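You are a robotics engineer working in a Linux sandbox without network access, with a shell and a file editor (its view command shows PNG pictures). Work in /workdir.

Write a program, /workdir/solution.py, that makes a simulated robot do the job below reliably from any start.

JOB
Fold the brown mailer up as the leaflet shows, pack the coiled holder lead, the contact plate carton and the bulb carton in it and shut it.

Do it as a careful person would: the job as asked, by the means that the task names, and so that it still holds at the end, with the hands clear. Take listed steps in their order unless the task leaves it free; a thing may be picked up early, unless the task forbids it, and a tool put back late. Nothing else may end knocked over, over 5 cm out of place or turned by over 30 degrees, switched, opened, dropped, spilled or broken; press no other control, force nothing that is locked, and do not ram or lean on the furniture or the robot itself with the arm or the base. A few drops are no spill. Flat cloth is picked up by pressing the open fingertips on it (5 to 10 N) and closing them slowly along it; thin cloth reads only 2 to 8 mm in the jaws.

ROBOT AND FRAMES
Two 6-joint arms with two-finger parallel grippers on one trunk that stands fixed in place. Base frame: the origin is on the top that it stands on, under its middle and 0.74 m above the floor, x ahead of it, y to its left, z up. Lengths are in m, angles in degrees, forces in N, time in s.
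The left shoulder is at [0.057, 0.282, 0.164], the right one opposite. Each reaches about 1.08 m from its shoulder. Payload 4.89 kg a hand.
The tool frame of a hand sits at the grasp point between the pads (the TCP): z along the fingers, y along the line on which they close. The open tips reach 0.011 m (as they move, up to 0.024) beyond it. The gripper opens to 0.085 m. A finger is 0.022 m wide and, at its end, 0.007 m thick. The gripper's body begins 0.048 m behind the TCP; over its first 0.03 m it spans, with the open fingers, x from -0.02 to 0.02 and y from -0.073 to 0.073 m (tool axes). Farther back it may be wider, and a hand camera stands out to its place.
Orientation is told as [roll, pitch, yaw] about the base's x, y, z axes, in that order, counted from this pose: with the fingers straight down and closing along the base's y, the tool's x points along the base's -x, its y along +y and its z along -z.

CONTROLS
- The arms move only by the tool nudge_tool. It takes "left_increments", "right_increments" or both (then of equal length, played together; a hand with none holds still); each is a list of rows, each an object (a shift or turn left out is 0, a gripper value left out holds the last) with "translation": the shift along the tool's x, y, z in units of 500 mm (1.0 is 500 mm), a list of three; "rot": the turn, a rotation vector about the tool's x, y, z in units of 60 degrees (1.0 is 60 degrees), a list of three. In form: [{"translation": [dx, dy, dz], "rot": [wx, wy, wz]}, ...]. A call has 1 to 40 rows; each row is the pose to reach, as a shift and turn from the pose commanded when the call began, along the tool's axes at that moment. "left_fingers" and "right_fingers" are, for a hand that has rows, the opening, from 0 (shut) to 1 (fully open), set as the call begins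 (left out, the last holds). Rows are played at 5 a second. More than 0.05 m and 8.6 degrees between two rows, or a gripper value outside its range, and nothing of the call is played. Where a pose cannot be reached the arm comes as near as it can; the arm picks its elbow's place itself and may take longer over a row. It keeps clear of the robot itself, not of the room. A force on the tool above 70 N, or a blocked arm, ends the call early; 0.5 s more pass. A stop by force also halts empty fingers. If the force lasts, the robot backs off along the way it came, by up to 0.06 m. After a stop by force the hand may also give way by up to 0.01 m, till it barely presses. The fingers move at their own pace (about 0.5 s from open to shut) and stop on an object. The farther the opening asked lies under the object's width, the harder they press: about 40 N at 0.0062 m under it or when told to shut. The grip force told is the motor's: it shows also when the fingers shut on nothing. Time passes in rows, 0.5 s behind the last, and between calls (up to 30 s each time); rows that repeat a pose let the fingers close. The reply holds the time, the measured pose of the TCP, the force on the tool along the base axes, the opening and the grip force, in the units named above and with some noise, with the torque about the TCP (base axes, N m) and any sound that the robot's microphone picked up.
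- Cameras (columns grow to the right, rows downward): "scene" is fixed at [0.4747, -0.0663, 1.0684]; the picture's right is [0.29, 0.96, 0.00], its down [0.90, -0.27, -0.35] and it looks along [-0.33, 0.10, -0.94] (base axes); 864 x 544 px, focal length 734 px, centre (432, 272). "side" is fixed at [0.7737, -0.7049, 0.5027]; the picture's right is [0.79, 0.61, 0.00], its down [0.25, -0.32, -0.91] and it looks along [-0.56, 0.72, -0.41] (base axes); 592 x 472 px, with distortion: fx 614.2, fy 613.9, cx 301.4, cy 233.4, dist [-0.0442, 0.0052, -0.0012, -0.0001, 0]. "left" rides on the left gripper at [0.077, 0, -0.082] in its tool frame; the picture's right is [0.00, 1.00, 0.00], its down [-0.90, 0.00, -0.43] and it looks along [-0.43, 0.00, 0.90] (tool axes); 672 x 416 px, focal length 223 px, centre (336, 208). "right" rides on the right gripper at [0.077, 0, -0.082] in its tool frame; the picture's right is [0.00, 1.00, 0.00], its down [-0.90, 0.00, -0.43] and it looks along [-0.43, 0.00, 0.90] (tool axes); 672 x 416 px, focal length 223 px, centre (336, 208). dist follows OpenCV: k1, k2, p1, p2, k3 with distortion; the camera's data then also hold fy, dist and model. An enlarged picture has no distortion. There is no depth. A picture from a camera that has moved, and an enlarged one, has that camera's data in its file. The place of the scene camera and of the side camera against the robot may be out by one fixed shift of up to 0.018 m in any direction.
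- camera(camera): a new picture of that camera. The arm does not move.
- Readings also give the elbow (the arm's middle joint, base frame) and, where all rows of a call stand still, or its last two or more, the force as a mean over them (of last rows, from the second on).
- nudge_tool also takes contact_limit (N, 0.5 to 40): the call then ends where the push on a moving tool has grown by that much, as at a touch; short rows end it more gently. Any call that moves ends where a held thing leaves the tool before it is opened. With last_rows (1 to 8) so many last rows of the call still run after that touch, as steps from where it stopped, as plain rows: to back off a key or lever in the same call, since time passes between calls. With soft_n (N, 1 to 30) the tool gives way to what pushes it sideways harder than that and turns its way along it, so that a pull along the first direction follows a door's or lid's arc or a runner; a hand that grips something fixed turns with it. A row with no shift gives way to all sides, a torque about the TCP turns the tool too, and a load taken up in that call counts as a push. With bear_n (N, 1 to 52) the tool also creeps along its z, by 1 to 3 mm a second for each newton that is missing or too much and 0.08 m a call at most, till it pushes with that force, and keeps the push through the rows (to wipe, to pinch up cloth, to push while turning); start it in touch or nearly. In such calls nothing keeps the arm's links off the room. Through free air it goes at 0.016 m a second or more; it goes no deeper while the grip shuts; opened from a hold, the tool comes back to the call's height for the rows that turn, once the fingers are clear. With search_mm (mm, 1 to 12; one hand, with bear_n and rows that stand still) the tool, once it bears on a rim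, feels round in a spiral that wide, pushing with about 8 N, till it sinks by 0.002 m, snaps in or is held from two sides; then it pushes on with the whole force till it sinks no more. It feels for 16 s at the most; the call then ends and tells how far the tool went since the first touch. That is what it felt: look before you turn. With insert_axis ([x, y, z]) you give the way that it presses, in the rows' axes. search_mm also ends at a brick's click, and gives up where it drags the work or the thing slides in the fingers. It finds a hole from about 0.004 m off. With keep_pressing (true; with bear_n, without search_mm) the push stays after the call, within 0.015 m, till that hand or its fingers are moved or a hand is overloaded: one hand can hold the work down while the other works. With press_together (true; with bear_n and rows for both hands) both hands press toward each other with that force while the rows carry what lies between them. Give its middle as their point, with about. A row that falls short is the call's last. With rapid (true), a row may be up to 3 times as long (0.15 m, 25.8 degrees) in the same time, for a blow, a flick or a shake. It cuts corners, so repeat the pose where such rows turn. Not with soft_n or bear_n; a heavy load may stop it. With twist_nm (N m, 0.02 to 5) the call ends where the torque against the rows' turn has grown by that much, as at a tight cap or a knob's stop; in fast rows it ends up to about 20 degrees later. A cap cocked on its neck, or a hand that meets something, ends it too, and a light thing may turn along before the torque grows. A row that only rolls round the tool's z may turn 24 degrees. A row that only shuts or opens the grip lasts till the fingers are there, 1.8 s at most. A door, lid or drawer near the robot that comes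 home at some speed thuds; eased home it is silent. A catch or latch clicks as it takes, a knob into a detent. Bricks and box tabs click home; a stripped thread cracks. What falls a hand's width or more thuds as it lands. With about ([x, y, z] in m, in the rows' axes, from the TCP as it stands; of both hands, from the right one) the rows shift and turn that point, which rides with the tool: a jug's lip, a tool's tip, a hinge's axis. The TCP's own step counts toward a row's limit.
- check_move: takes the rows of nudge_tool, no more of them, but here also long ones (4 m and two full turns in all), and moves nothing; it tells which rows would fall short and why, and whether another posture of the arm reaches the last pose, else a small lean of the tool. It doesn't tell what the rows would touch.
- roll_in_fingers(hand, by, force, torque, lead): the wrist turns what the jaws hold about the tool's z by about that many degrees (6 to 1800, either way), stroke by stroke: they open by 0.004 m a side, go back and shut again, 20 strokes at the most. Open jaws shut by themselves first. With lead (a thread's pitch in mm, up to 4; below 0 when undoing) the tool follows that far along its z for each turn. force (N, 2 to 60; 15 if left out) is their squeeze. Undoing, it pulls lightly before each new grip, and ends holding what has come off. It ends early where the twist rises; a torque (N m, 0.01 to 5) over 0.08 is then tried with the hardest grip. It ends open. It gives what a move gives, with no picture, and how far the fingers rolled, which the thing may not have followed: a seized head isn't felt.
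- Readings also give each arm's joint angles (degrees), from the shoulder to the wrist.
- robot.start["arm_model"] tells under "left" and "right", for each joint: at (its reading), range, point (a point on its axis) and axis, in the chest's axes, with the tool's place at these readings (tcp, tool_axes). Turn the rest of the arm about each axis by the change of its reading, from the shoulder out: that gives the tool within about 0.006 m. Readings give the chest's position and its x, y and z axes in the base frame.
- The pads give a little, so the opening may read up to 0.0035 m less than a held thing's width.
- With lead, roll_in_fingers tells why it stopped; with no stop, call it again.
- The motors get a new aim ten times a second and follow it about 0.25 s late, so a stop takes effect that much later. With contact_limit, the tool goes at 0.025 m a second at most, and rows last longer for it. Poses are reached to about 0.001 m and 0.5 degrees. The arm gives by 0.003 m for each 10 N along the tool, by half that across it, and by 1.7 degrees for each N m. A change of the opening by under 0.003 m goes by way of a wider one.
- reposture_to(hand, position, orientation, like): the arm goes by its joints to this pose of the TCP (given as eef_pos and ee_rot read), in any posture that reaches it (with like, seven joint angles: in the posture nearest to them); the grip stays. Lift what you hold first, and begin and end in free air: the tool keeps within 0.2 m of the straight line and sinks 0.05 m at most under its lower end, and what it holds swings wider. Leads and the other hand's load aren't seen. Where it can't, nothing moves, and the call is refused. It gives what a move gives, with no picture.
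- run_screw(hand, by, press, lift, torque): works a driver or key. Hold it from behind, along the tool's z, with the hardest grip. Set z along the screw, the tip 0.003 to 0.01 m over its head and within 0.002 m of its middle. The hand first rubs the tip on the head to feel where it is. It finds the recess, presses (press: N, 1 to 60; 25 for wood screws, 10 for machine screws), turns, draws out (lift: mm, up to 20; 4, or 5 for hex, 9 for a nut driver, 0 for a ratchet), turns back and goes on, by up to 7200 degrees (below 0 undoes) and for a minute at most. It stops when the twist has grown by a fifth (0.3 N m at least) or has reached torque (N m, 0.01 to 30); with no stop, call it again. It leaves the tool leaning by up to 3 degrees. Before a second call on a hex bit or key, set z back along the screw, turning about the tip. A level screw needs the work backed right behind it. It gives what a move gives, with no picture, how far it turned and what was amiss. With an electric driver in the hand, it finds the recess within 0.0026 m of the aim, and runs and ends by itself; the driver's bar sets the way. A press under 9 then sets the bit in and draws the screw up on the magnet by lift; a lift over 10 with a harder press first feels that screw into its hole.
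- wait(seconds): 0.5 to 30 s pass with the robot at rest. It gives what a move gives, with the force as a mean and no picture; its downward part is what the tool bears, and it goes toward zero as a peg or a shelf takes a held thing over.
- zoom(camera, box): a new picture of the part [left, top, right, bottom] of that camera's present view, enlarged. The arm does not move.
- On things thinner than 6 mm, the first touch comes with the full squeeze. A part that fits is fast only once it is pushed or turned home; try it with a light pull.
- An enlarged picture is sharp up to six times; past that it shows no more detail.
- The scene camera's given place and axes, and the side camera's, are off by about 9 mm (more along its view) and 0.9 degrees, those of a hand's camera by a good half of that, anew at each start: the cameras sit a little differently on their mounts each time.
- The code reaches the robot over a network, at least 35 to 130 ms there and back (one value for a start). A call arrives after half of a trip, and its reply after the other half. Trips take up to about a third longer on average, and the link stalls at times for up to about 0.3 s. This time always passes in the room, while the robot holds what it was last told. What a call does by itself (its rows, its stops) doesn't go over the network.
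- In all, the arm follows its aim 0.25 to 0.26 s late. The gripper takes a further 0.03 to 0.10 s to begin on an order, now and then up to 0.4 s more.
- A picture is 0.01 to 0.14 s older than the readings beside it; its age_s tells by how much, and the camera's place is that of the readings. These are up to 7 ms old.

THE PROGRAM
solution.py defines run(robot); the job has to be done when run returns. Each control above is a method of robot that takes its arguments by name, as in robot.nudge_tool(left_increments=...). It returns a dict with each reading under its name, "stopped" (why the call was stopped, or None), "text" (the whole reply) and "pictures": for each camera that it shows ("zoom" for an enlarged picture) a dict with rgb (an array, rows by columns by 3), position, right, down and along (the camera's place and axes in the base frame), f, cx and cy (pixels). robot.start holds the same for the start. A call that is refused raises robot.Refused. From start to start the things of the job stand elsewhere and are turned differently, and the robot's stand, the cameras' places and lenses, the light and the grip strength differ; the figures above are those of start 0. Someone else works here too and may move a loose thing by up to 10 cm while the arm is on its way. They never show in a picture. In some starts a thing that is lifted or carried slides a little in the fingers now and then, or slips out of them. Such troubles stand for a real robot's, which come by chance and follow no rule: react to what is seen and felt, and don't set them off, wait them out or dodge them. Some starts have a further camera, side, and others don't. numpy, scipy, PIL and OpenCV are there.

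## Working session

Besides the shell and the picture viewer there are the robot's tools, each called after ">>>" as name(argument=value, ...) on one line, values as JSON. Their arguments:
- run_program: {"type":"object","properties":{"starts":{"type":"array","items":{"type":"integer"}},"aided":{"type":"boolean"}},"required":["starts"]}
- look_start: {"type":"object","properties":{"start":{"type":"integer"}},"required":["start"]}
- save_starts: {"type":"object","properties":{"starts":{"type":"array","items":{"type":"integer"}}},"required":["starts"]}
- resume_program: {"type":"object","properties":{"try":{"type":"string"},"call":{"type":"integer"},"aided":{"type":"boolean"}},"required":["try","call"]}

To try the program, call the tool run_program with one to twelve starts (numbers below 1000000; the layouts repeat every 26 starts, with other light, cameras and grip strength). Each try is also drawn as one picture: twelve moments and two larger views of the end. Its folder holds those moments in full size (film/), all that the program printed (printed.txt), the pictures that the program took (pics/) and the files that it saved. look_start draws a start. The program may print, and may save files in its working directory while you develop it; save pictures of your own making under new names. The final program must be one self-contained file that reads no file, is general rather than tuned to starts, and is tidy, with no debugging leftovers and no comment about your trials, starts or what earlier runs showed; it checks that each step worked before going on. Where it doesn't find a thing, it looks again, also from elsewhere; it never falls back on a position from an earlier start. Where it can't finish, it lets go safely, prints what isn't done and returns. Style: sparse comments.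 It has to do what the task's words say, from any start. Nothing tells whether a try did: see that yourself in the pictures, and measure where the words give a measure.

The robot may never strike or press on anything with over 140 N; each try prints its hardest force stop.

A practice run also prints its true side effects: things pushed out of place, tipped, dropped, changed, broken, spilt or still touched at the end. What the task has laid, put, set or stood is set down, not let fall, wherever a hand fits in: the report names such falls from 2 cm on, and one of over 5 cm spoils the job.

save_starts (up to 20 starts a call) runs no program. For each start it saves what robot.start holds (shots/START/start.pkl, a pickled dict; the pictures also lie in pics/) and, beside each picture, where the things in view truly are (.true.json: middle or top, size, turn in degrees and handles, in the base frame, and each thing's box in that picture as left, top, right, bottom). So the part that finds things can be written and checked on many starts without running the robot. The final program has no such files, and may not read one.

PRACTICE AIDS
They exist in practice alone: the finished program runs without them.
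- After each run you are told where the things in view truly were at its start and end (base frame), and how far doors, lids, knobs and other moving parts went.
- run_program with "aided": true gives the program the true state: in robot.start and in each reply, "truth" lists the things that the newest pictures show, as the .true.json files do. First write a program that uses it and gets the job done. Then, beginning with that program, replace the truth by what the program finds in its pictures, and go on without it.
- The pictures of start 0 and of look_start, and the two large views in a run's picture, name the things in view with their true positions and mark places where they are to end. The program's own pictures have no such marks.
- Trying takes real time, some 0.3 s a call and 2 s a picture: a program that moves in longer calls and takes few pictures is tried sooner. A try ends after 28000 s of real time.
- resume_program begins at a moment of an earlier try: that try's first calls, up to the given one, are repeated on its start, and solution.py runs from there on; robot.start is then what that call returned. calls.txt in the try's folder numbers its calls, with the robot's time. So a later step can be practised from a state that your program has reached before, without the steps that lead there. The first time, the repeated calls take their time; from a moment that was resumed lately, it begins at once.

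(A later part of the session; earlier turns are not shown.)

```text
truly, at the end (base frame, m): brown mailer middle [0.222, 0.007, 0.002], turned 90.0 degrees; coiled holder lead middle [0.21, -0.032, 0.012], turned 89.0 degrees; brown mailer inside top [0.218, 0.007, 0.003], turned 90.0 degrees; contact plate carton middle [0.213, 0.051, 0.013], turned 1.0 degrees; bulb carton middle [0.218, 0.008, 0.017], turned 179.0 degrees; brown mailer right front ear middle [0.252, 0.087, 0.028], turned to 89.5 degrees (shut 90.0, open 0.0); brown mailer right wall top middle [0.223, 0.087, 0.056], turned to 92.3 degrees (shut 90.0, open 0.0); brown mailer left front ear middle [0.251, -0.074, 0.028], turned to 89.6 degrees (shut 90.0, open 0.0); brown mailer left wall top middle [0.222, -0.074, 0.056], turned to 91.6 degrees (shut 90.0, open 0.0); brown mailer right outer wall middle [0.223, 0.09, 0.029], turned to 89.5 degrees (shut 90.0, open 0.0); brown mailer right inner wall middle [0.223, 0.083, 0.03], turned to 87.0 degrees (shut 90.0, open 0.0); brown mailer right lid wing middle [0.221, 0.077, 0.034], turned to 94.0 degrees (shut 90.0, open 0.0); brown mailer left outer wall middle [0.222, -0.077, 0.029], turned to 89.5 degrees (shut 90.0, open 0.0); brown mailer left inner wall middle [0.222, -0.07, 0.03], turned to 87.7 degrees (shut 90.0, open 0.0); brown mailer left lid wing middle [0.22, -0.065, 0.034], turned to 92.3 degrees (shut 90.0, open 0.0); brown mailer right back ear middle [0.194, 0.087, 0.028], turned to 89.4 degrees (shut 90.0, open 0.0)
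truly, parts that move: brown mailer left front ear turns from 90 (shut) to 0 (open) degrees: -0 at the start, -17.3 to 170.4 on the way, 89.6 at the end; brown mailer left inner wall turns from 90 (shut) to 0 (open) degrees: -0 at the start, -0 to 109.5 on the way, 87.7 at the end; brown mailer left wall top turns from 90 (shut) to 0 (open) degrees: -0 at the start, -0 to 94 on the way, 91.6 at the end; brown mailer left outer wall turns from 90 (shut) to 0 (open) degrees: -0 at the start, -2.4 to 90.9 on the way, 89.5 at the end; brown mailer left back ear turns from 90 (shut) to 0 (open) degrees: 0 at the start, -6.9 to 160.3 on the way, 89.6 at the end; brown mailer front wall turns from 90 (shut) to 0 (open) degrees: 0 at the start, 0 to 144.2 on the way, 90.2 at the end; brown mailer left lid wing turns from 90 (shut) to 0 (open) degrees: 0 at the start, 0 to 169.2 on the way, 92.3 at the end; brown mailer back wall turns from 90 (shut) to 0 (open) degrees: -0 at the start, -0 to 140.2 on the way, 90.3 at the end
The mailer is folded, packed and shut.

start 141558: the program ran to its end; ended at 755 s after 438 calls; force stops 0; side effects: none; picture: runs/085_start141558/film.png
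truly, at the start (base frame, m): brown mailer middle [0.237, -0.002, 0.002], turned 117.0 degrees; coiled holder lead middle [0.094, -0.273, 0.009], turned 113.0 degrees; brown mailer inside top [0.233, -0.004, 0.003], turned 117.0 degrees; contact plate carton middle [0.098, 0.234, 0.01], turned -46.0 degrees; bulb carton middle [0.261, 0.217, 0.014], turned -17.0 degrees; brown mailer left inner wall middle [0.314, -0.156, 0.002], turned to -0.0 degrees (shut 90.0, open 0.0); brown mailer left front ear middle [0.352, -0.059, 0.002], turned to -0.0 degrees (shut 90.0, open 0.0); brown mailer left wall top middle [0.301, -0.129, 0.002], turned to -0.0 degrees (shut 90.0, open 0.0); brown mailer left outer wall middle [0.287, -0.101, 0.002], turned to -0.0 degrees (shut 90.0, open 0.0); brown mailer front wall middle [0.307, 0.033, 0.002], turned to 0.0 degrees (shut 90.0, open 0.0); brown mailer left back ear middle [0.214, -0.128, 0.002], turned to 0.0 degrees (shut 90.0, open 0.0)
truly, at the end (base frame, m): brown mailer middle [0.27, 0.003, 0.002], turned 90.0 degrees; coiled holder lead middle [0.256, -0.035, 0.012], turned 55.0 degrees; brown mailer inside top [0.266, 0.003, 0.003], turned 90.0 degrees; contact plate carton middle [0.261, 0.046, 0.013], turned 0.0 degrees; bulb carton middle [0.263, 0.004, 0.017], turned 0.0 degrees; brown mailer right wall top middle [0.27, 0.083, 0.057], turned to 90.5 degrees (shut 90.0, open 0.0); brown mailer left wall top middle [0.27, -0.077, 0.057], turned to 89.6 degrees (shut 90.0, open 0.0); brown mailer right front ear middle [0.299, 0.083, 0.028], turned to 89.5 degrees (shut 90.0, open 0.0); brown mailer left front ear middle [0.3, -0.077, 0.028], turned to 89.5 degrees (shut 90.0, open 0.0); brown mailer right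 outer wall middle [0.27, 0.086, 0.029], turned to 89.5 degrees (shut 90.0, open 0.0); brown mailer left outer wall middle [0.27, -0.081, 0.029], turned to 89.5 degrees (shut 90.0, open 0.0); brown mailer right inner wall middle [0.27, 0.079, 0.03], turned to 88.8 degrees (shut 90.0, open 0.0); brown mailer right lid wing middle [0.27, 0.074, 0.035], turned to 93.5 degrees (shut 90.0, open 0.0); brown mailer left inner wall middle [0.27, -0.074, 0.03], turned to 89.6 degrees (shut 90.0, open 0.0); brown mailer left lid wing middle [0.27, -0.068, 0.035], turned to 94.1 degrees (shut 90.0, open 0.0); brown mailer right back ear middle [0.241, 0.083, 0.027], turned to 89.5 degrees (shut 90.0, open 0.0)
truly, parts that move: brown mailer left inner wall turns from 90 (shut) to 0 (open) degrees: -0 at the start, -0 to 109.8 on the way, 89.6 at the end; brown mailer left front ear turns from 90 (shut) to 0 (open) degrees: -0 at the start, -14 to 171.3 on the way, 89.5 at the end; brown mailer left wall top turns from 90 (shut) to 0 (open) degrees: -0 at the start, -0 to 93.7 on the way, 89.6 at the end; brown mailer left outer wall turns from 90 (shut) to 0 (open) degrees: -0 at the start, -2.3 to 90.9 on the way, 89.5 at the end; brown mailer front wall turns from 90 (shut) to 0 (open) degrees: 0 at the start, 0 to 143.1 on the way, 89 at the end; brown mailer left back ear turns from 90 (shut) to 0 (open) degrees: 0 at the start, -6.1 to 161.6 on the way, 89.4 at the end; brown mailer left lid wing turns from 90 (shut) to 0 (open) degrees: 0 at the start, -9.1 to 170.7 on the way, 94.1 at the end; brown mailer back wall turns from 90 (shut) to 0 (open) degrees: -0 at the start, -0 to 139.4 on the way, 91.4 at the end
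The mailer is folded, packed and shut.

start 147045: the program ran to its end; ended at 760 s after 423 calls; force stops 0; side effects: none; picture: runs/085_start147045/film.png
truly, at the start (base frame, m): brown mailer middle [0.156, -0.044, 0.002], turned 91.0 degrees; coiled holder lead middle [0.052, -0.224, 0.009], turned -12.0 degrees; brown mailer inside top [0.152, -0.044, 0.003], turned 91.0 degrees; contact plate carton middle [0.056, 0.295, 0.01], turned -37.0 degrees; bulb carton middle [0.212, 0.228, 0.014], turned 180.0 degrees; brown mailer left front ear middle [0.236, -0.145, 0.002], turned to -0.0 degrees (shut 90.0, open 0.0); brown mailer front wall middle [0.234, -0.042, 0.002], turned to 0.0 degrees (shut 90.0, open 0.0)
truly, at the end (base frame, m): brown mailer middle [0.222, 0.001, 0.002], turned 90.0 degrees; coiled holder lead middle [0.209, -0.038, 0.012], turned -55.0 degrees; brown mailer inside top [0.218, 0.001, 0.003], turned 90.0 degrees; contact plate carton middle [0.21, 0.045, 0.013], turned -1.0 degrees; bulb carton middle [0.217, 0.001, 0.017], turned 180.0 degrees; brown mailer right front ear middle [0.251, 0.082, 0.028], turned to 89.5 degrees (shut 90.0, open 0.0); brown mailer right wall top middle [0.221, 0.082, 0.056], turned to 92.3 degrees (shut 90.0, open 0.0); brown mailer left front ear middle [0.251, -0.078, 0.028], turned to 90.0 degrees (shut 90.0, open 0.0); brown mailer left wall top middle [0.222, -0.079, 0.057], turned to 90.8 degrees (shut 90.0, open 0.0); brown mailer right outer wall middle [0.221, 0.085, 0.029], turned to 89.5 degrees (shut 90.0, open 0.0); brown mailer left outer wall middle [0.222, -0.082, 0.029], turned to 89.5 degrees (shut 90.0, open 0.0); brown mailer right inner wall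 middle [0.221, 0.078, 0.03], turned to 87.0 degrees (shut 90.0, open 0.0); brown mailer right lid wing middle [0.221, 0.072, 0.034], turned to 94.2 degrees (shut 90.0, open 0.0); brown mailer left inner wall middle [0.222, -0.075, 0.03], turned to 88.5 degrees (shut 90.0, open 0.0); brown mailer left lid wing middle [0.221, -0.069, 0.034], turned to 94.8 degrees (shut 90.0, open 0.0); brown mailer right back ear middle [0.193, 0.081, 0.027], turned to 89.5 degrees (shut 90.0, open 0.0)
truly, parts that move: brown mailer left front ear turns from 90 (shut) to 0 (open) degrees: -0 at the start, -13.2 to 167.7 on the way, 90 at the end; brown mailer front wall turns from 90 (shut) to 0 (open) degrees: 0 at the start, 0 to 142.8 on the way, 89 at the end; brown mailer left inner wall turns from 90 (shut) to 0 (open) degrees: -0 at the start, -1 to 114.3 on the way, 88.5 at the end; brown mailer left wall top turns from 90 (shut) to 0 (open) degrees: -0 at the start, -1.5 to 93.1 on the way, 90.8 at the end; brown mailer left outer wall turns from 90 (shut) to 0 (open) degrees: -0 at the start, -2.4 to 90.9 on the way, 89.5 at the end; brown mailer left back ear turns from 90 (shut) to 0 (open) degrees: 0 at the start, -7.2 to 165 on the way, 89.8 at the end; brown mailer right front ear turns from 90 (shut) to 0 (open) degrees: -0 at the start, -13.2 to 171.7 on the way, 89.5 at the end; brown mailer back wall turns from 90 (shut) to 0 (open) degrees: -0 at the start, -0 to 139.9 on the way, 91.4 at the end
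The mailer is folded, packed and shut.

start 152533: the program ran to its end; ended at 812 s after 448 calls; force stops 0; side effects: none; picture: runs/085_start152533/film.png
truly, at the start (base frame, m): brown mailer middle [0.236, 0.009, 0.002], turned 81.0 degrees; coiled holder lead middle [0.071, -0.294, 0.009], turned -32.0 degrees; brown mailer inside top [0.233, 0.009, 0.003], turned 81.0 degrees; contact plate carton middle [-0.006, 0.239, 0.01], turned -70.0 degrees; bulb carton middle [0.228, 0.289, 0.014], turned 49.0 degrees; brown mailer left front ear middle [0.297, -0.104, 0.002], turned to -0.0 degrees (shut 90.0, open 0.0); brown mailer front wall middle [0.314, -0.004, 0.002], turned to 0.0 degrees (shut 90.0, open 0.0); brown mailer right front ear middle [0.329, 0.098, 0.002], turned to -0.0 degrees (shut 90.0, open 0.0); brown mailer left outer wall middle [0.219, -0.101, 0.002], turned to -0.0 degrees (shut 90.0, open 0.0); brown mailer left wall top middle [0.214, -0.131, 0.002], turned to -0.0 degrees (shut 90.0, open 0.0); brown mailer left inner wall middle [0.21, -0.161, 0.002], turned to -0.0 degrees (shut 90.0, open 0.0)
truly, at the end (base frame, m): brown mailer middle [0.273, 0.004, 0.002], turned 90.0 degrees; coiled holder lead middle [0.26, -0.033, 0.012], turned -103.0 degrees; brown mailer inside top [0.269, 0.004, 0.003], turned 90.0 degrees; contact plate carton middle [0.264, 0.044, 0.013], turned 2.0 degrees; bulb carton middle [0.267, 0.007, 0.017], turned 0.0 degrees; brown mailer right wall top middle [0.272, 0.084, 0.057], turned to 90.6 degrees (shut 90.0, open 0.0); brown mailer right front ear middle [0.302, 0.084, 0.028], turned to 89.4 degrees (shut 90.0, open 0.0); brown mailer left wall top middle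 [0.273, -0.076, 0.057], turned to 89.9 degrees (shut 90.0, open 0.0); brown mailer right outer wall middle [0.272, 0.088, 0.029], turned to 89.5 degrees (shut 90.0, open 0.0); brown mailer left front ear middle [0.303, -0.076, 0.028], turned to 89.8 degrees (shut 90.0, open 0.0); brown mailer right inner wall middle [0.272, 0.08, 0.03], turned to 88.7 degrees (shut 90.0, open 0.0); brown mailer left outer wall middle [0.273, -0.08, 0.029], turned to 89.5 degrees (shut 90.0, open 0.0); brown mailer right lid wing middle [0.272, 0.075, 0.035], turned to 92.9 degrees (shut 90.0, open 0.0); brown mailer left inner wall middle [0.273, -0.072, 0.03], turned to 89.4 degrees (shut 90.0, open 0.0); brown mailer left lid wing middle [0.273, -0.067, 0.035], turned to 93.1 degrees (shut 90.0, open 0.0); brown mailer right back ear middle [0.244, 0.084, 0.027], turned to 89.5 degrees (shut 90.0, open 0.0)
truly, parts that move: brown mailer left front ear turns from 90 (shut) to 0 (open) degrees: -0 at the start, -14.4 to 169.6 on the way, 89.8 at the end; brown mailer front wall turns from 90 (shut) to 0 (open) degrees: 0 at the start, 0 to 143.3 on the way, 89 at the end; brown mailer right front ear turns from 90 (shut) to 0 (open) degrees: -0 at the start, -14.4 to 171.5 on the way, 89.4 at the end; brown mailer left outer wall turns from 90 (shut) to 0 (open) degrees: -0 at the start, -2.4 to 90.8 on the way, 89.5 at the end; brown mailer left wall top turns from 90 (shut) to 0 (open) degrees: -0 at the start, -0.7 to 93.9 on the way, 89.9 at the end; brown mailer left inner wall turns from 90 (shut) to 0 (open) degrees: -0 at the start, -0.3 to 110.3 on the way, 89.4 at the end; brown mailer left back ear turns from 90 (shut) to 0 (open) degrees: 0 at the start, -7.3 to 159.6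 on the way, 89.8 at the end; brown mailer back wall turns from 90 (shut) to 0 (open) degrees: -0 at the start, -0 to 140.2 on the way, 91.4 at the end
The mailer is folded, packed and shut.

start 158020: the program ran to its end; ended at 816 s after 462 calls; force stops 0; side effects: none; picture: runs/085_start158020/film.png
truly, at the start (base frame, m): brown mailer middle [0.15, 0.033, 0.002], turned 121.0 degrees; coiled holder lead middle [0.054, -0.284, 0.009], turned -71.0 degrees; brown mailer inside top [0.147, 0.031, 0.003], turned 121.0 degrees; contact plate carton middle [0.028, 0.292, 0.01], turned -122.0 degrees; bulb carton middle [0.224, 0.384, 0.014], turned -107.0 degrees; brown mailer left front ear middle [0.269, -0.016, 0.002], turned to -0.0 degrees (shut 90.0, open 0.0); brown mailer front wall middle [0.218, 0.073, 0.002], turned to 0.0 degrees (shut 90.0, open 0.0); brown mailer left outer wall middle [0.206, -0.063, 0.002], turned to -0.0 degrees (shut 90.0, open 0.0); brown mailer left wall top middle [0.222, -0.089, 0.002], turned to -0.0 degrees (shut 90.0, open 0.0); brown mailer left inner wall middle [0.237, -0.115, 0.002], turned to -0.0 degrees (shut 90.0, open 0.0); brown mailer right front ear middle [0.165, 0.16, 0.002], turned to -0.0 degrees (shut 90.0, open 0.0); brown mailer left back ear middle [0.135, -0.095, 0.002], turned to 0.0 degrees (shut 90.0, open 0.0); brown mailer right outer wall middle [0.094, 0.128, 0.002], turned to -0.0 degrees (shut 90.0, open 0.0); brown mailer back wall middle [0.082, -0.007, 0.002], turned to -0.0 degrees (shut 90.0, open 0.0); brown mailer right wall top middle [0.078, 0.155, 0.002], turned to -0.0 degrees (shut 90.0, open 0.0)
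truly, at the end (base frame, m): brown mailer middle [0.22, 0.001, 0.002], turned 91.0 degrees; coiled holder lead middle [0.21, -0.035, 0.012], turned -128.0 degrees; brown mailer inside top [0.216, 0.001, 0.003], turned 91.0 degrees; contact plate carton middle [0.209, 0.042, 0.013], turned 5.0 degrees; bulb carton middle [0.213, 0.006, 0.017], turned 1.0 degrees; brown mailer left front ear middle [0.251, -0.078, 0.028], turned to 89.9 degrees (shut 90.0, open 0.0); brown mailer right front ear middle [0.248, 0.082, 0.028], turned to 89.4 degrees (shut 90.0, open 0.0); brown mailer left wall top middle [0.222, -0.079, 0.057], turned to 89.9 degrees (shut 90.0, open 0.0); brown mailer right wall top middle [0.218, 0.082, 0.056], turned to 91.8 degrees (shut 90.0, open 0.0); brown mailer left outer wall middle [0.222, -0.082, 0.029], turned to 89.5 degrees (shut 90.0, open 0.0); brown mailer right outer wall middle [0.218, 0.085, 0.029], turned to 89.5 degrees (shut 90.0, open 0.0); brown mailer left inner wall middle [0.222, -0.075, 0.03], turned to 89.3 degrees (shut 90.0, open 0.0); brown mailer right inner wall middle [0.218, 0.078, 0.03], turned to 87.5 degrees (shut 90.0, open 0.0); brown mailer left lid wing middle [0.221, -0.069, 0.035], turned to 94.5 degrees (shut 90.0, open 0.0); brown mailer right lid wing middle [0.218, 0.072, 0.035], turned to 94.3 degrees (shut 90.0, open 0.0); brown mailer left back ear middle [0.193, -0.079, 0.027], turned to 89.9 degrees (shut 90.0, open 0.0)
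truly, parts that move: brown mailer left front ear turns from 90 (shut) to 0 (open) degrees: -0 at the start, -14.9 to 171.6 on the way, 89.9 at the end; brown mailer front wall turns from 90 (shut) to 0 (open) degrees: 0 at the start, 0 to 143.6 on the way, 89 at the end; brown mailer left outer wall turns from 90 (shut) to 0 (open) degrees: -0 at the start, -2.5 to 91 on the way, 89.5 at the end; brown mailer left wall top turns from 90 (shut) to 0 (open) degrees: -0 at the start, -0.8 to 92.1 on the way, 89.9 at the end; brown mailer left inner wall turns from 90 (shut) to 0 (open) degrees: -0 at the start, -0.3 to 111.7 on the way, 89.3 at the end; brown mailer right front ear turns from 90 (shut) to 0 (open) degrees: -0 at the start, -14.9 to 169.4 on the way, 89.4 at the end; brown mailer left back ear turns from 90 (shut) to 0 (open) degrees: 0 at the start, -6.9 to 159.2 on the way, 89.9 at the end; brown mailer right outer wall turns from 90 (shut) to 0 (open) degrees: -0 at the start, -0 to 90.5 on the way, 89.5 at the end
Trying to make room for the flaps: the left hand fell short.
The mailer is folded, packed and shut.

start 163507: the program ran to its end; ended at 698 s after 375 calls; force stops 0; side effects: none; picture: runs/085_start163507/film.png
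truly, at the start (base frame, m): brown mailer middle [0.154, -0.021, 0.002], turned 98.0 degrees; coiled holder lead middle [0.28, -0.42, 0.009], turned 103.0 degrees; brown mailer inside top [0.15, -0.022, 0.003], turned 98.0 degrees; contact plate carton middle [0.186, 0.32, 0.01], turned -48.0 degrees; bulb carton middle [0.148, 0.235, 0.014], turned -94.0 degrees
truly, at the end (base frame, m): brown mailer middle [0.271, 0.003, 0.002], turned 91.0 degrees; coiled holder lead middle [0.258, -0.039, 0.012], turned 104.0 degrees; brown mailer inside top [0.267, 0.003, 0.003], turned 91.0 degrees; contact plate carton middle [0.26, 0.046, 0.013], turned 1.0 degrees; bulb carton middle [0.268, 0.0, 0.017], turned 0.0 degrees; brown mailer right wall top middle [0.27, 0.083, 0.057], turned to 90.9 degrees (shut 90.0, open 0.0); brown mailer right front ear middle [0.299, 0.083, 0.028], turned to 89.4 degrees (shut 90.0, open 0.0); brown mailer left wall top middle [0.272, -0.077, 0.057], turned to 90.4 degrees (shut 90.0, open 0.0); brown mailer left front ear middle [0.301, -0.077, 0.028], turned to 89.6 degrees (shut 90.0, open 0.0); brown mailer right outer wall middle [0.27, 0.087, 0.029], turned to 89.5 degrees (shut 90.0, open 0.0); brown mailer left outer wall middle [0.272, -0.081, 0.029], turned to 89.5 degrees (shut 90.0, open 0.0); brown mailer right inner wall middle [0.27, 0.079, 0.03], turned to 88.4 degrees (shut 90.0, open 0.0); brown mailer right lid wing middle [0.269, 0.073, 0.035], turned to 95.2 degrees (shut 90.0, open 0.0); brown mailer left inner wall middle [0.272, -0.073, 0.03], turned to 88.8 degrees (shut 90.0, open 0.0); brown mailer left lid wing middle [0.271, -0.068, 0.034], turned to 92.8 degrees (shut 90.0, open 0.0); brown mailer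 right back ear middle [0.241, 0.083, 0.027], turned to 89.4 degrees (shut 90.0, open 0.0)
truly, parts that move: brown mailer left front ear turns from 90 (shut) to 0 (open) degrees: -0 at the start, -12.6 to 171.6 on the way, 89.6 at the end; brown mailer left inner wall turns from 90 (shut) to 0 (open) degrees: -0 at the start, -0 to 109.3 on the way, 88.8 at the end; brown mailer left wall top turns from 90 (shut) to 0 (open) degrees: -0 at the start, -0 to 93.3 on the way, 90.4 at the end; brown mailer left outer wall turns from 90 (shut) to 0 (open) degrees: -0 at the start, -2.5 to 90.9 on the way, 89.5 at the end; brown mailer front wall turns from 90 (shut) to 0 (open) degrees: 0 at the start, 0 to 142.5 on the way, 89 at the end; brown mailer left back ear turns from 90 (shut) to 0 (open) degrees: 0 at the start, -7.9 to 163.3 on the way, 89.6 at the end; brown mailer back wall turns from 90 (shut) to 0 (open) degrees: -0 at the start, -0 to 140.2 on the way, 91.4 at the end; brown mailer left lid wing turns from 90 (shut) to 0 (open) degrees: 0 at the start, -9.5 to 172 on the way, 92.8 at the end
The mailer is folded, packed and shut.

start 168994: the program ran to its end; ended at 777 s after 421 calls; force stops 0; side effects: none; picture: runs/085_start168994/film.png
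truly, at the start (base frame, m): brown mailer middle [0.15, 0.029, 0.002], turned 104.0 degrees; coiled holder lead middle [0.234, -0.251, 0.009], turned -91.0 degrees; brown mailer inside top [0.146, 0.028, 0.003], turned 104.0 degrees; contact plate carton middle [0.033, 0.265, 0.01], turned -37.0 degrees; bulb carton middle [0.227, 0.288, 0.014], turned 102.0 degrees; brown mailer left front ear middle [0.25, -0.052, 0.002], turned to -0.0 degrees (shut 90.0, open 0.0); brown mailer right front ear middle [0.201, 0.147, 0.002], turned to -0.0 degrees (shut 90.0, open 0.0); brown mailer front wall middle [0.227, 0.048, 0.002], turned to 0.0 degrees (shut 90.0, open 0.0); brown mailer right inner wall middle [0.109, 0.196, 0.002], turned to -0.0 degrees (shut 90.0, open 0.0); brown mailer right wall top middle [0.116, 0.167, 0.002], turned to -0.0 degrees (shut 90.0, open 0.0)
truly, at the end (base frame, m): brown mailer middle [0.273, 0.006, 0.002], turned 89.0 degrees; coiled holder lead middle [0.258, -0.03, 0.012], turned -117.0 degrees; brown mailer inside top [0.269, 0.006, 0.003], turned 89.0 degrees; contact plate carton middle [0.266, 0.05, 0.013], turned -2.0 degrees; bulb carton middle [0.266, 0.01, 0.017], turned 179.0 degrees; brown mailer right wall top middle [0.275, 0.086, 0.057], turned to 90.8 degrees (shut 90.0, open 0.0); brown mailer right front ear middle [0.304, 0.085, 0.028], turned to 89.5 degrees (shut 90.0, open 0.0); brown mailer left wall top middle [0.272, -0.074, 0.057], turned to 89.8 degrees (shut 90.0, open 0.0); brown mailer right outer wall middle [0.275, 0.089, 0.029], turned to 89.5 degrees (shut 90.0, open 0.0); brown mailer left front ear middle [0.301, -0.075, 0.028], turned to 89.7 degrees (shut 90.0, open 0.0); brown mailer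 right inner wall middle [0.275, 0.082, 0.03], turned to 88.4 degrees (shut 90.0, open 0.0); brown mailer right lid wing middle [0.274, 0.077, 0.035], turned to 92.3 degrees (shut 90.0, open 0.0); brown mailer left outer wall middle [0.272, -0.078, 0.029], turned to 89.5 degrees (shut 90.0, open 0.0); brown mailer left inner wall middle [0.272, -0.071, 0.03], turned to 89.4 degrees (shut 90.0, open 0.0); brown mailer right back ear middle [0.246, 0.086, 0.027], turned to 89.5 degrees (shut 90.0, open 0.0); brown mailer left lid wing middle [0.272, -0.065, 0.035], turned to 92.2 degrees (shut 90.0, open 0.0)
truly, parts that move: brown mailer left front ear turns from 90 (shut) to 0 (open) degrees: -0 at the start, -13.1 to 172 on the way, 89.7 at the end; brown mailer right front ear turns from 90 (shut) to 0 (open) degrees: -0 at the start, -13.1 to 171.2 on the way, 89.5 at the end; brown mailer front wall turns from 90 (shut) to 0 (open) degrees: 0 at the start, 0 to 142.7 on the way, 89 at the end; brown mailer right inner wall turns from 90 (shut) to 0 (open) degrees: -0 at the start, -0 to 108.6 on the way, 88.4 at the end; brown mailer right wall top turns from 90 (shut) to 0 (open) degrees: -0 at the start, -0 to 98.6 on the way, 90.8 at the end; brown mailer left inner wall turns from 90 (shut) to 0 (open) degrees: -0 at the start, -0 to 110.6 on the way, 89.4 at the end; brown mailer left wall top turns from 90 (shut) to 0 (open) degrees: -0 at the start, -0 to 92.1 on the way, 89.8 at the end; brown mailer left outer wall turns from 90 (shut) to 0 (open) degrees: -0 at the start, -2.3 to 91 on the way, 89.5 at the end
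The mailer is folded, packed and shut.

start 174481: the program ran to its end; ended at 729 s after 376 calls; force stops 0; side effects: none; picture: runs/085_start174481/film.png
truly, at the start (base frame, m): brown mailer middle [0.221, 0.004, 0.002], turned 120.0 degrees; coiled holder lead middle [0.213, -0.301, 0.009], turned -172.0 degrees; brown mailer inside top [0.217, 0.002, 0.003], turned 120.0 degrees; contact plate carton middle [0.169, 0.25, 0.01], turned 167.0 degrees; bulb carton middle [0.069, 0.242, 0.014], turned 91.0 degrees; brown mailer left front ear middle [0.34, -0.045, 0.002], turned to -0.0 degrees (shut 90.0, open 0.0); brown mailer left inner wall middle [0.308, -0.144, 0.002], turned to -0.0 degrees (shut 90.0, open 0.0)
truly, at the end (base frame, m): brown mailer middle [0.27, 0.001, 0.002], turned 91.0 degrees; coiled holder lead middle [0.257, -0.037, 0.012], turned 159.0 degrees; brown mailer inside top [0.266, 0.001, 0.003], turned 91.0 degrees; contact plate carton middle [0.262, 0.045, 0.013], turned -178.0 degrees; bulb carton middle [0.265, 0.002, 0.017], turned -179.0 degrees; brown mailer right wall top middle [0.268, 0.082, 0.057], turned to 90.8 degrees (shut 90.0, open 0.0); brown mailer left wall top middle [0.272, -0.079, 0.057], turned to 88.6 degrees (shut 90.0, open 0.0); brown mailer right front ear middle [0.296, 0.082, 0.027], turned to 89.5 degrees (shut 90.0, open 0.0); brown mailer left front ear middle [0.3, -0.078, 0.027], turned to 89.9 degrees (shut 90.0, open 0.0); brown mailer right outer wall middle [0.268, 0.085, 0.029], turned to 89.5 degrees (shut 90.0, open 0.0); brown mailer left outer wall middle [0.272, -0.082, 0.029], turned to 89.5 degrees (shut 90.0, open 0.0); brown mailer right inner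 wall middle [0.268, 0.078, 0.03], turned to 88.4 degrees (shut 90.0, open 0.0); brown mailer left inner wall middle [0.271, -0.075, 0.03], turned to 90.6 degrees (shut 90.0, open 0.0); brown mailer right lid wing middle [0.266, 0.072, 0.034], turned to 93.8 degrees (shut 90.0, open 0.0); brown mailer left lid wing middle [0.269, -0.069, 0.034], turned to 93.6 degrees (shut 90.0, open 0.0); brown mailer right back ear middle [0.238, 0.081, 0.028], turned to 89.4 degrees (shut 90.0, open 0.0)
truly, parts that move: brown mailer left front ear turns from 90 (shut) to 0 (open) degrees: -0 at the start, -14.6 to 168.1 on the way, 89.9 at the end; brown mailer left inner wall turns from 90 (shut) to 0 (open) degrees: -0 at the start, -0 to 119 on the way, 90.6 at the end; brown mailer left wall top turns from 90 (shut) to 0 (open) degrees: -0 at the start, -0 to 93.8 on the way, 88.6 at the end; brown mailer left outer wall turns from 90 (shut) to 0 (open) degrees: -0 at the start, -2.4 to 90.9 on the way, 89.5 at the end; brown mailer left back ear turns from 90 (shut) to 0 (open) degrees: 0 at the start, -5.5 to 157.7 on the way, 89.5 at the end; brown mailer left lid wing turns from 90 (shut) to 0 (open) degrees: 0 at the start, -7 to 170.1 on the way, 93.6 at the end; brown mailer back wall turns from 90 (shut) to 0 (open) degrees: -0 at the start, -0 to 139 on the way, 89.7 at the end; brown mailer front wall turns from 90 (shut) to 0 (open) degrees: 0 at the start, 0 to 143.4 on the way, 90.8 at the end
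The mailer is folded, packed and shut.

start 179968: the program ran to its end; ended at 753 s after 429 calls; force stops 0; side effects: none; picture: runs/085_start179968/film.png
truly, at the start (base frame, m): brown mailer middle [0.201, -0.084, 0.002], turned 101.0 degrees; coiled holder lead middle [0.125, -0.301, 0.009], turned 155.0 degrees; brown mailer inside top [0.197, -0.085, 0.003], turned 101.0 degrees; contact plate carton middle [0.227, 0.169, 0.01], turned -138.0 degrees; bulb carton middle [0.234, 0.3, 0.014], turned 88.0 degrees; brown mailer right front ear middle [0.258, 0.031, 0.002], turned to -0.0 degrees (shut 90.0, open 0.0)
truly, at the end (base frame, m): brown mailer middle [0.273, 0.004, 0.002], turned 90.0 degrees; coiled holder lead middle [0.259, -0.034, 0.012], turned 110.0 degrees; brown mailer inside top [0.269, 0.004, 0.003], turned 90.0 degrees; contact plate carton middle [0.263, 0.049, 0.013], turned -178.0 degrees; bulb carton middle [0.27, 0.006, 0.017], turned 180.0 degrees; brown mailer right wall top middle [0.273, 0.084, 0.057], turned to 90.4 degrees (shut 90.0, open 0.0); brown mailer right front ear middle [0.302, 0.084, 0.028], turned to 89.5 degrees (shut 90.0, open 0.0); brown mailer left wall top middle [0.273, -0.076, 0.057], turned to 90.1 degrees (shut 90.0, open 0.0); brown mailer right outer wall middle [0.273, 0.087, 0.029], turned to 89.5 degrees (shut 90.0, open 0.0); brown mailer left front ear middle [0.302, -0.076, 0.028], turned to 89.9 degrees (shut 90.0, open 0.0); brown mailer right inner wall middle [0.273, 0.08, 0.03], turned to 88.9 degrees (shut 90.0, open 0.0); brown mailer left outer wall middle [0.273, -0.08, 0.029], turned to 89.5 degrees (shut 90.0, open 0.0); brown mailer right lid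 wing middle [0.272, 0.074, 0.035], turned to 94.2 degrees (shut 90.0, open 0.0); brown mailer left inner wall middle [0.273, -0.073, 0.03], turned to 89.2 degrees (shut 90.0, open 0.0); brown mailer left lid wing middle [0.272, -0.067, 0.035], turned to 94.0 degrees (shut 90.0, open 0.0); brown mailer right back ear middle [0.244, 0.084, 0.027], turned to 89.5 degrees (shut 90.0, open 0.0)
truly, parts that move: brown mailer right front ear turns from 90 (shut) to 0 (open) degrees: -0 at the start, -16.4 to 172 on the way, 89.5 at the end; brown mailer left front ear turns from 90 (shut) to 0 (open) degrees: -0 at the start, -16.4 to 172 on the way, 89.9 at the end; brown mailer left inner wall turns from 90 (shut) to 0 (open) degrees: -0 at the start, -0.2 to 109.6 on the way, 89.2 at the end; brown mailer left wall top turns from 90 (shut) to 0 (open) degrees: -0 at the start, -0.6 to 93.3 on the way, 90.1 at the end; brown mailer left outer wall turns from 90 (shut) to 0 (open) degrees: -0 at the start, -2.1 to 91 on the way, 89.5 at the end; brown mailer front wall turns from 90 (shut) to 0 (open) degrees: 0 at the start, 0 to 143.8 on the way, 89 at the end; brown mailer left back ear turns from 90 (shut) to 0 (open) degrees: 0 at the start, -7.1 to 159.5 on the way, 90 at the end; brown mailer back wall turns from 90 (shut) to 0 (open) degrees: -0 at the start, -0.2 to 140.3 on the way, 91.4 at the end
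The mailer is folded, packed and shut.
```

```bash
cd /workdir && cmp solution.py dev/final_v1.py && echo same && cat dev/ends.py && python3 dev/ends.py 085 && ls -la /tmp/a.png && for d in runs/085_*; do echo "$d: $(tr '\n' '|' < $d/printed.txt)"; done
```

```text
same
"""ends.py RUN : the last picture of the right camera of each try, enlarged on the mailer"""
import sys,glob,cv2,numpy as np,json
ims=[]
for run in sorted(glob.glob(f'/workdir/runs/{sys.argv[1]}*'),key=lambda r:int(r.split('start')[1])):
    f=sorted(glob.glob(run+'/pics/*_right.png'),key=lambda p:int(p.split('/')[-1].split('_')[0]))[-1]
    im=cv2.imread(f)[10:220,340:640]; im=cv2.resize(im,(420,294),interpolation=cv2.INTER_CUBIC)
    cv2.putText(im,run.split('start')[1],(5,18),0,.6,(0,255,255),2); ims.append(im)
while len(ims)%3: ims.append(ims[0]*0)
cv2.imwrite('/tmp/a.png',np.vstack([np.hstack(ims[r:r+3]) for r in range(0,len(ims),3)]))
-rw-r--r-- 1 agent agent 1632330 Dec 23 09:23 /tmp/a.png
runs/085_start119610: The mailer is folded, packed and shut.|
runs/085_start125097: The mailer is folded, packed and shut.|
runs/085_start130584: The mailer is folded, packed and shut.|
runs/085_start136071: The mailer is folded, packed and shut.|
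runs/085_start141558: The mailer is folded, packed and shut.|
runs/085_start147045: The mailer is folded, packed and shut.|
runs/085_start152533: The mailer is folded, packed and shut.|
runs/085_start158020: Trying to make room for the flaps: the left hand fell short.|The mailer is folded, packed and shut.|
runs/085_start163507: The mailer is folded, packed and shut.|
runs/085_start168994: The mailer is folded, packed and shut.|
runs/085_start174481: The mailer is folded, packed and shut.|
runs/085_start179968: The mailer is folded, packed and shut.|
```

View /tmp/a.png

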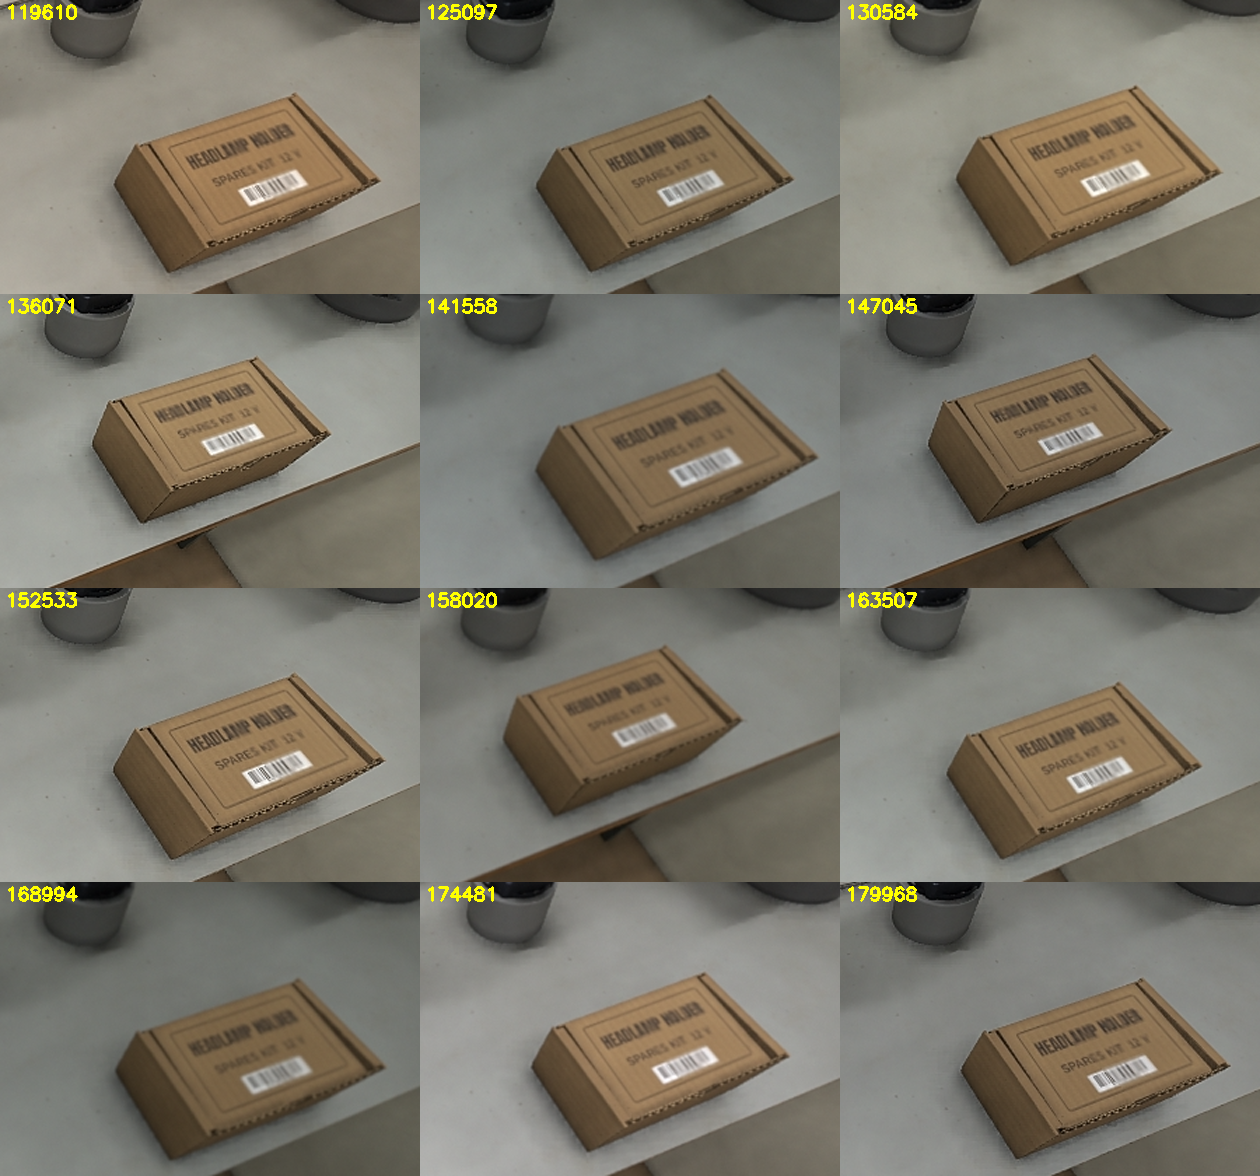

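View /workdir/runs/085_start158020/film.png

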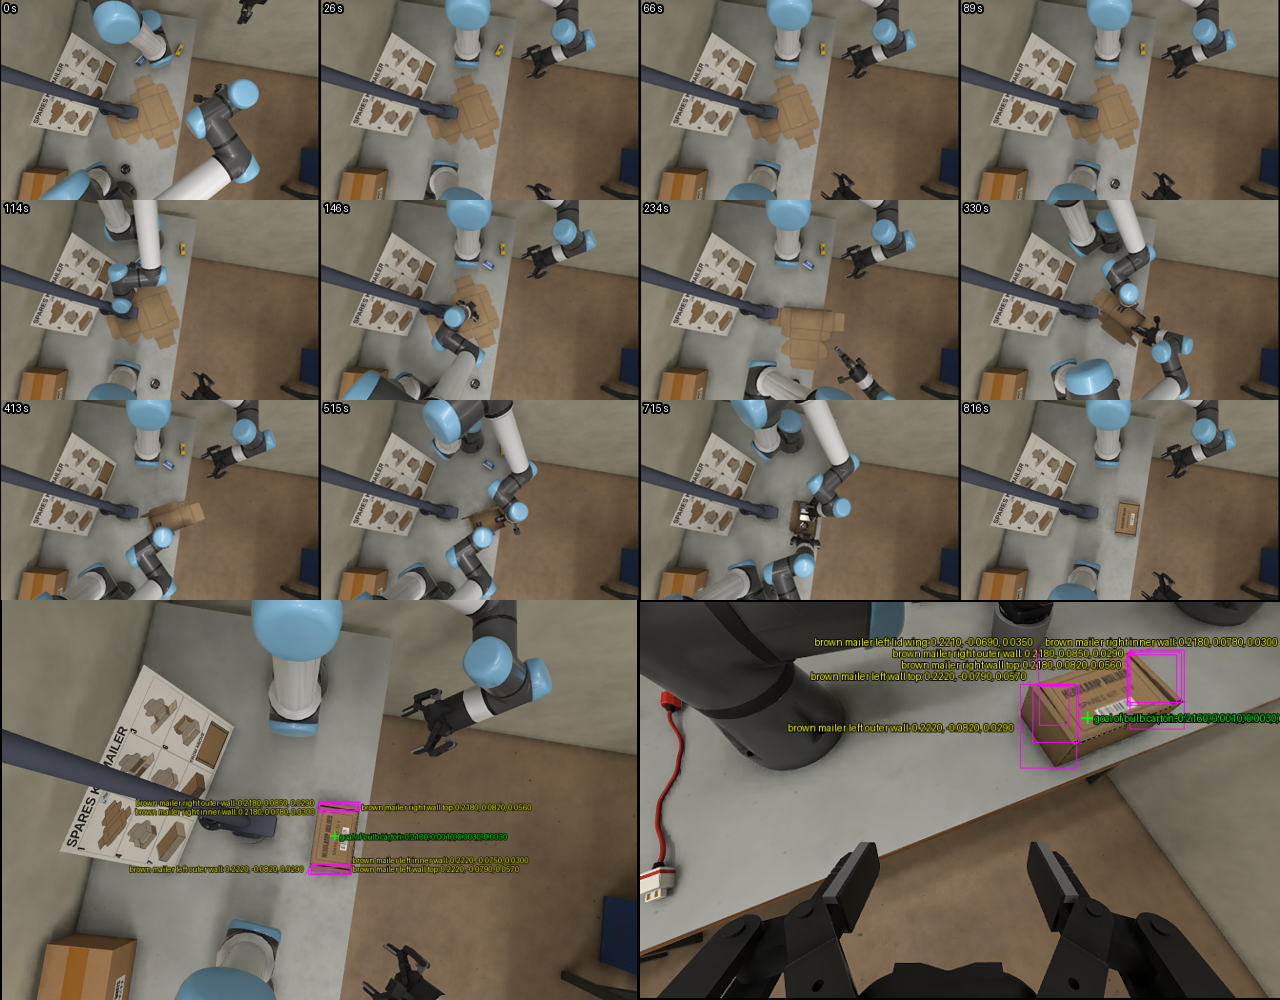

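```bash
cd /workdir && grep -n "make room\|fell short\|Trying to" solution.py; sed -n "$(grep -n '^def run' solution.py | cut -d: -f1),\$p" solution.py; echo; grep -n -i "short\|stop\|refus" runs/085_start158020/calls.txt | head -20; sed -n 20,75p runs/085_start158020/calls.txt | cut -c1-150; python3 dev/lint.py; cmp solution.py runs/085_start158020/solution.py && echo same
```

```text
262:                raise Trouble(f'the {self.name} hand fell short')
1408:                ('make room for the flaps', self.clear_table),
1420:                ('make room for the wings', self.clear_sides),
1436:                print(f'Trying to {what}: {why}.')
def run(robot):
    job = Job(robot)
    plan = job.plan()
    while plan and job.attempt(*plan[0]):
        plan.pop(0)
    print(f'Not done: {", ".join(what for what, _ in plan)}.' if plan else 'The mailer is folded, packed and shut.')

20 33.5 s camera
21 38.3 s nudge_tool
22 38.4 s camera
23 41.9 s nudge_tool
24 47.1 s check_move
25 48.0 s nudge_tool
26 48.1 s camera
27 48.2 s check_move
28 48.4 s check_move
29 48.5 s check_move
30 48.6 s check_move
31 50.6 s nudge_tool
32 50.7 s camera
33 51.8 s nudge_tool
34 54.2 s nudge_tool
35 55.4 s nudge_tool
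36 56.4 s nudge_tool
37 58.4 s nudge_tool
38 61.4 s nudge_tool
39 62.8 s nudge_tool
40 64.0 s nudge_tool
41 64.1 s camera
42 66.2 s nudge_tool
43 66.4 s check_move
44 66.5 s check_move
45 66.6 s check_move
46 67.5 s nudge_tool
47 67.6 s camera
48 67.8 s check_move
49 67.9 s check_move
50 68.0 s check_move
51 68.1 s check_move
52 68.2 s check_move
53 68.3 s check_move
54 71.7 s nudge_tool
55 71.8 s camera
56 72.9 s nudge_tool
57 75.3 s nudge_tool
58 77.0 s nudge_tool
59 78.2 s nudge_tool
60 80.2 s nudge_tool
61 83.3 s nudge_tool
62 85.1 s nudge_tool
63 86.3 s nudge_tool
64 86.4 s camera
65 88.5 s nudge_tool
66 88.8 s check_move
67 88.9 s check_move
68 89.0 s check_move
69 89.1 s check_move
70 89.9 s nudge_tool
71 90.0 s camera
72 90.2 s check_move
73 90.3 s check_move
74 90.5 s check_move
75 90.6 s check_move
never read: ['run']
undefined: []
1447 lines; over 130: [] over 120: 16
same
```

```bash
cd /workdir && sed -n 235,266p solution.py; sed -n 1400,1440p solution.py; sed -n 76,130p runs/085_start158020/calls.txt | tr '\n' ';'
```

```text
            fine += [(p + (q - p) * s, R @ spin(w * s)) for s in steps(0, 1, 1 / max(1, norm(q - p) / 40, norm(w) / 8))]
        return fine

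    def move(self, *poses, grip=None, **options):
        """Goes through the poses; tells whether a touch that was asked for ended the move."""
        todo, moving = list(poses), poses[-1] is not self.aim
        if norm(self.force()) < 2.5:
            self.aim = self.pose()
        for _ in range(12):
            todo = self.split(todo)
            n = next((i for i, (_, R) in enumerate(todo) if i == 40 or norm(rotvec(self.aim[1].T @ R)) > 150), len(todo))
            if grip is not None:
                options[f'{self.name}_fingers'] = min(1.0, grip / 85)
            stopped = self.rig.call('nudge_tool', **self.rows(todo[:n]), **options)['stopped']
            if stopped:
                for hand in self.rig.hands:
                    hand.aim = hand.pose()
                if 'held thing' in stopped:
                    todo = todo[min(range(n), key=lambda i: norm(todo[i][0] - self.aim[0])):]
                    continue
                if 'contact_limit' in options and 'as was asked' in stopped:
                    return True
                raise Trouble(f'the {self.name} hand was {stopped.split(";")[0]}')
            self.aim, todo, grip = todo[n - 1], todo[n:], None
            options.pop(f'{self.name}_fingers', None)
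            if moving and norm(self.pose()[0] - self.aim[0]) > 7 + 0.5 * norm(self.force()):
                self.aim = self.pose()
                raise Trouble(f'the {self.name} hand fell short')
            if not todo:
                return False
        raise Trouble(f'the {self.name} hand keeps stopping')

        self.release(self.right)
        self.confirm(self.left, {'front': 89, 'back': 90, 'lid': 91, 'tuck': 88})


class Job(Shutter):
    def plan(self):
        step = functools.partial
        return [('find the mailer and the things', self.survey),
                ('make room for the flaps', self.clear_table),
                ('raise the front wall', self.raise_front),
                ('raise the back wall', self.raise_back),
                ('fold the first pair of ears', step(self.fold_ears, -1)),
                ('close the first side wall', step(self.close_side, -1)),
                ('fold the second pair of ears', step(self.fold_ears, 1)),
                ('close the second side wall', step(self.close_side, 1)),
                ('bend the first wing', step(self.fold_wing, 1)),
                ('bend the second wing', step(self.fold_wing, -1)),
                (f'pack the {self.coil.name}', step(self.pack, self.coil, -12, -39.5, -20)),
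                (f'pack the {self.plates.name}', step(self.pack, self.plates, -8, 45, 20)),
                (f'pack the {self.bulb.name}', step(self.pack_between, self.bulb)),
                ('make room for the wings', self.clear_sides),
                ('shut the lid', self.shut)]

    def withdraw(self):
        """Lets go, of a carried thing only once it stands, and takes both hands clear."""
        self.holder = None
        for move, hand in itertools.product((self.put_back, self.back_off, self.rest), self.hands):
            with contextlib.suppress(Trouble):
                move(hand)

    def attempt(self, what, step):
        for _ in range(3):
            try:
                step()
                return True
            except (Trouble, ValueError, cv2.error) as why:
                print(f'Trying to {what}: {why}.')
                self.withdraw()
        return False


76 90.7 s check_move;77 90.8 s check_move;78 94.2 s nudge_tool;79 94.3 s camera;80 95.4 s nudge_tool;81 97.1 s nudge_tool;82 98.3 s nudge_tool;83 99.3 s nudge_tool;84 100.5 s nudge_tool;85 101.5 s nudge_tool;86 102.3 s nudge_tool;87 105.7 s nudge_tool;88 106.7 s nudge_tool;89 106.8 s check_move;90 106.9 s check_move;91 107.0 s check_move;92 107.2 s check_move;93 108.0 s nudge_tool;94 108.0 s camera;95 108.2 s check_move;96 108.3 s check_move;97 108.4 s check_move;98 108.5 s check_move;99 108.7 s check_move;100 108.8 s check_move;101 113.6 s nudge_tool;102 113.7 s camera;103 114.7 s nudge_tool;104 117.1 s nudge_tool;105 118.3 s nudge_tool;106 119.3 s nudge_tool;107 122.8 s nudge_tool;108 125.9 s nudge_tool;109 127.3 s nudge_tool;110 128.5 s nudge_tool;111 128.6 s camera;112 129.5 s nudge_tool;113 131.5 s nudge_tool;114 131.6 s check_move;115 131.7 s check_move;116 131.8 s check_move;117 132.0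 s check_move;118 132.1 s check_move;119 132.2 s check_move;120 132.3 s camera;121 132.4 s camera;122 132.6 s check_move;123 136.2 s nudge_tool;124 136.2 s camera;125 136.3 s camera;126 137.5 s nudge_tool;127 139.1 s nudge_tool;128 141.3 s nudge_tool;129 143.5 s nudge_tool;130 146.2 s nudge_tool;
```

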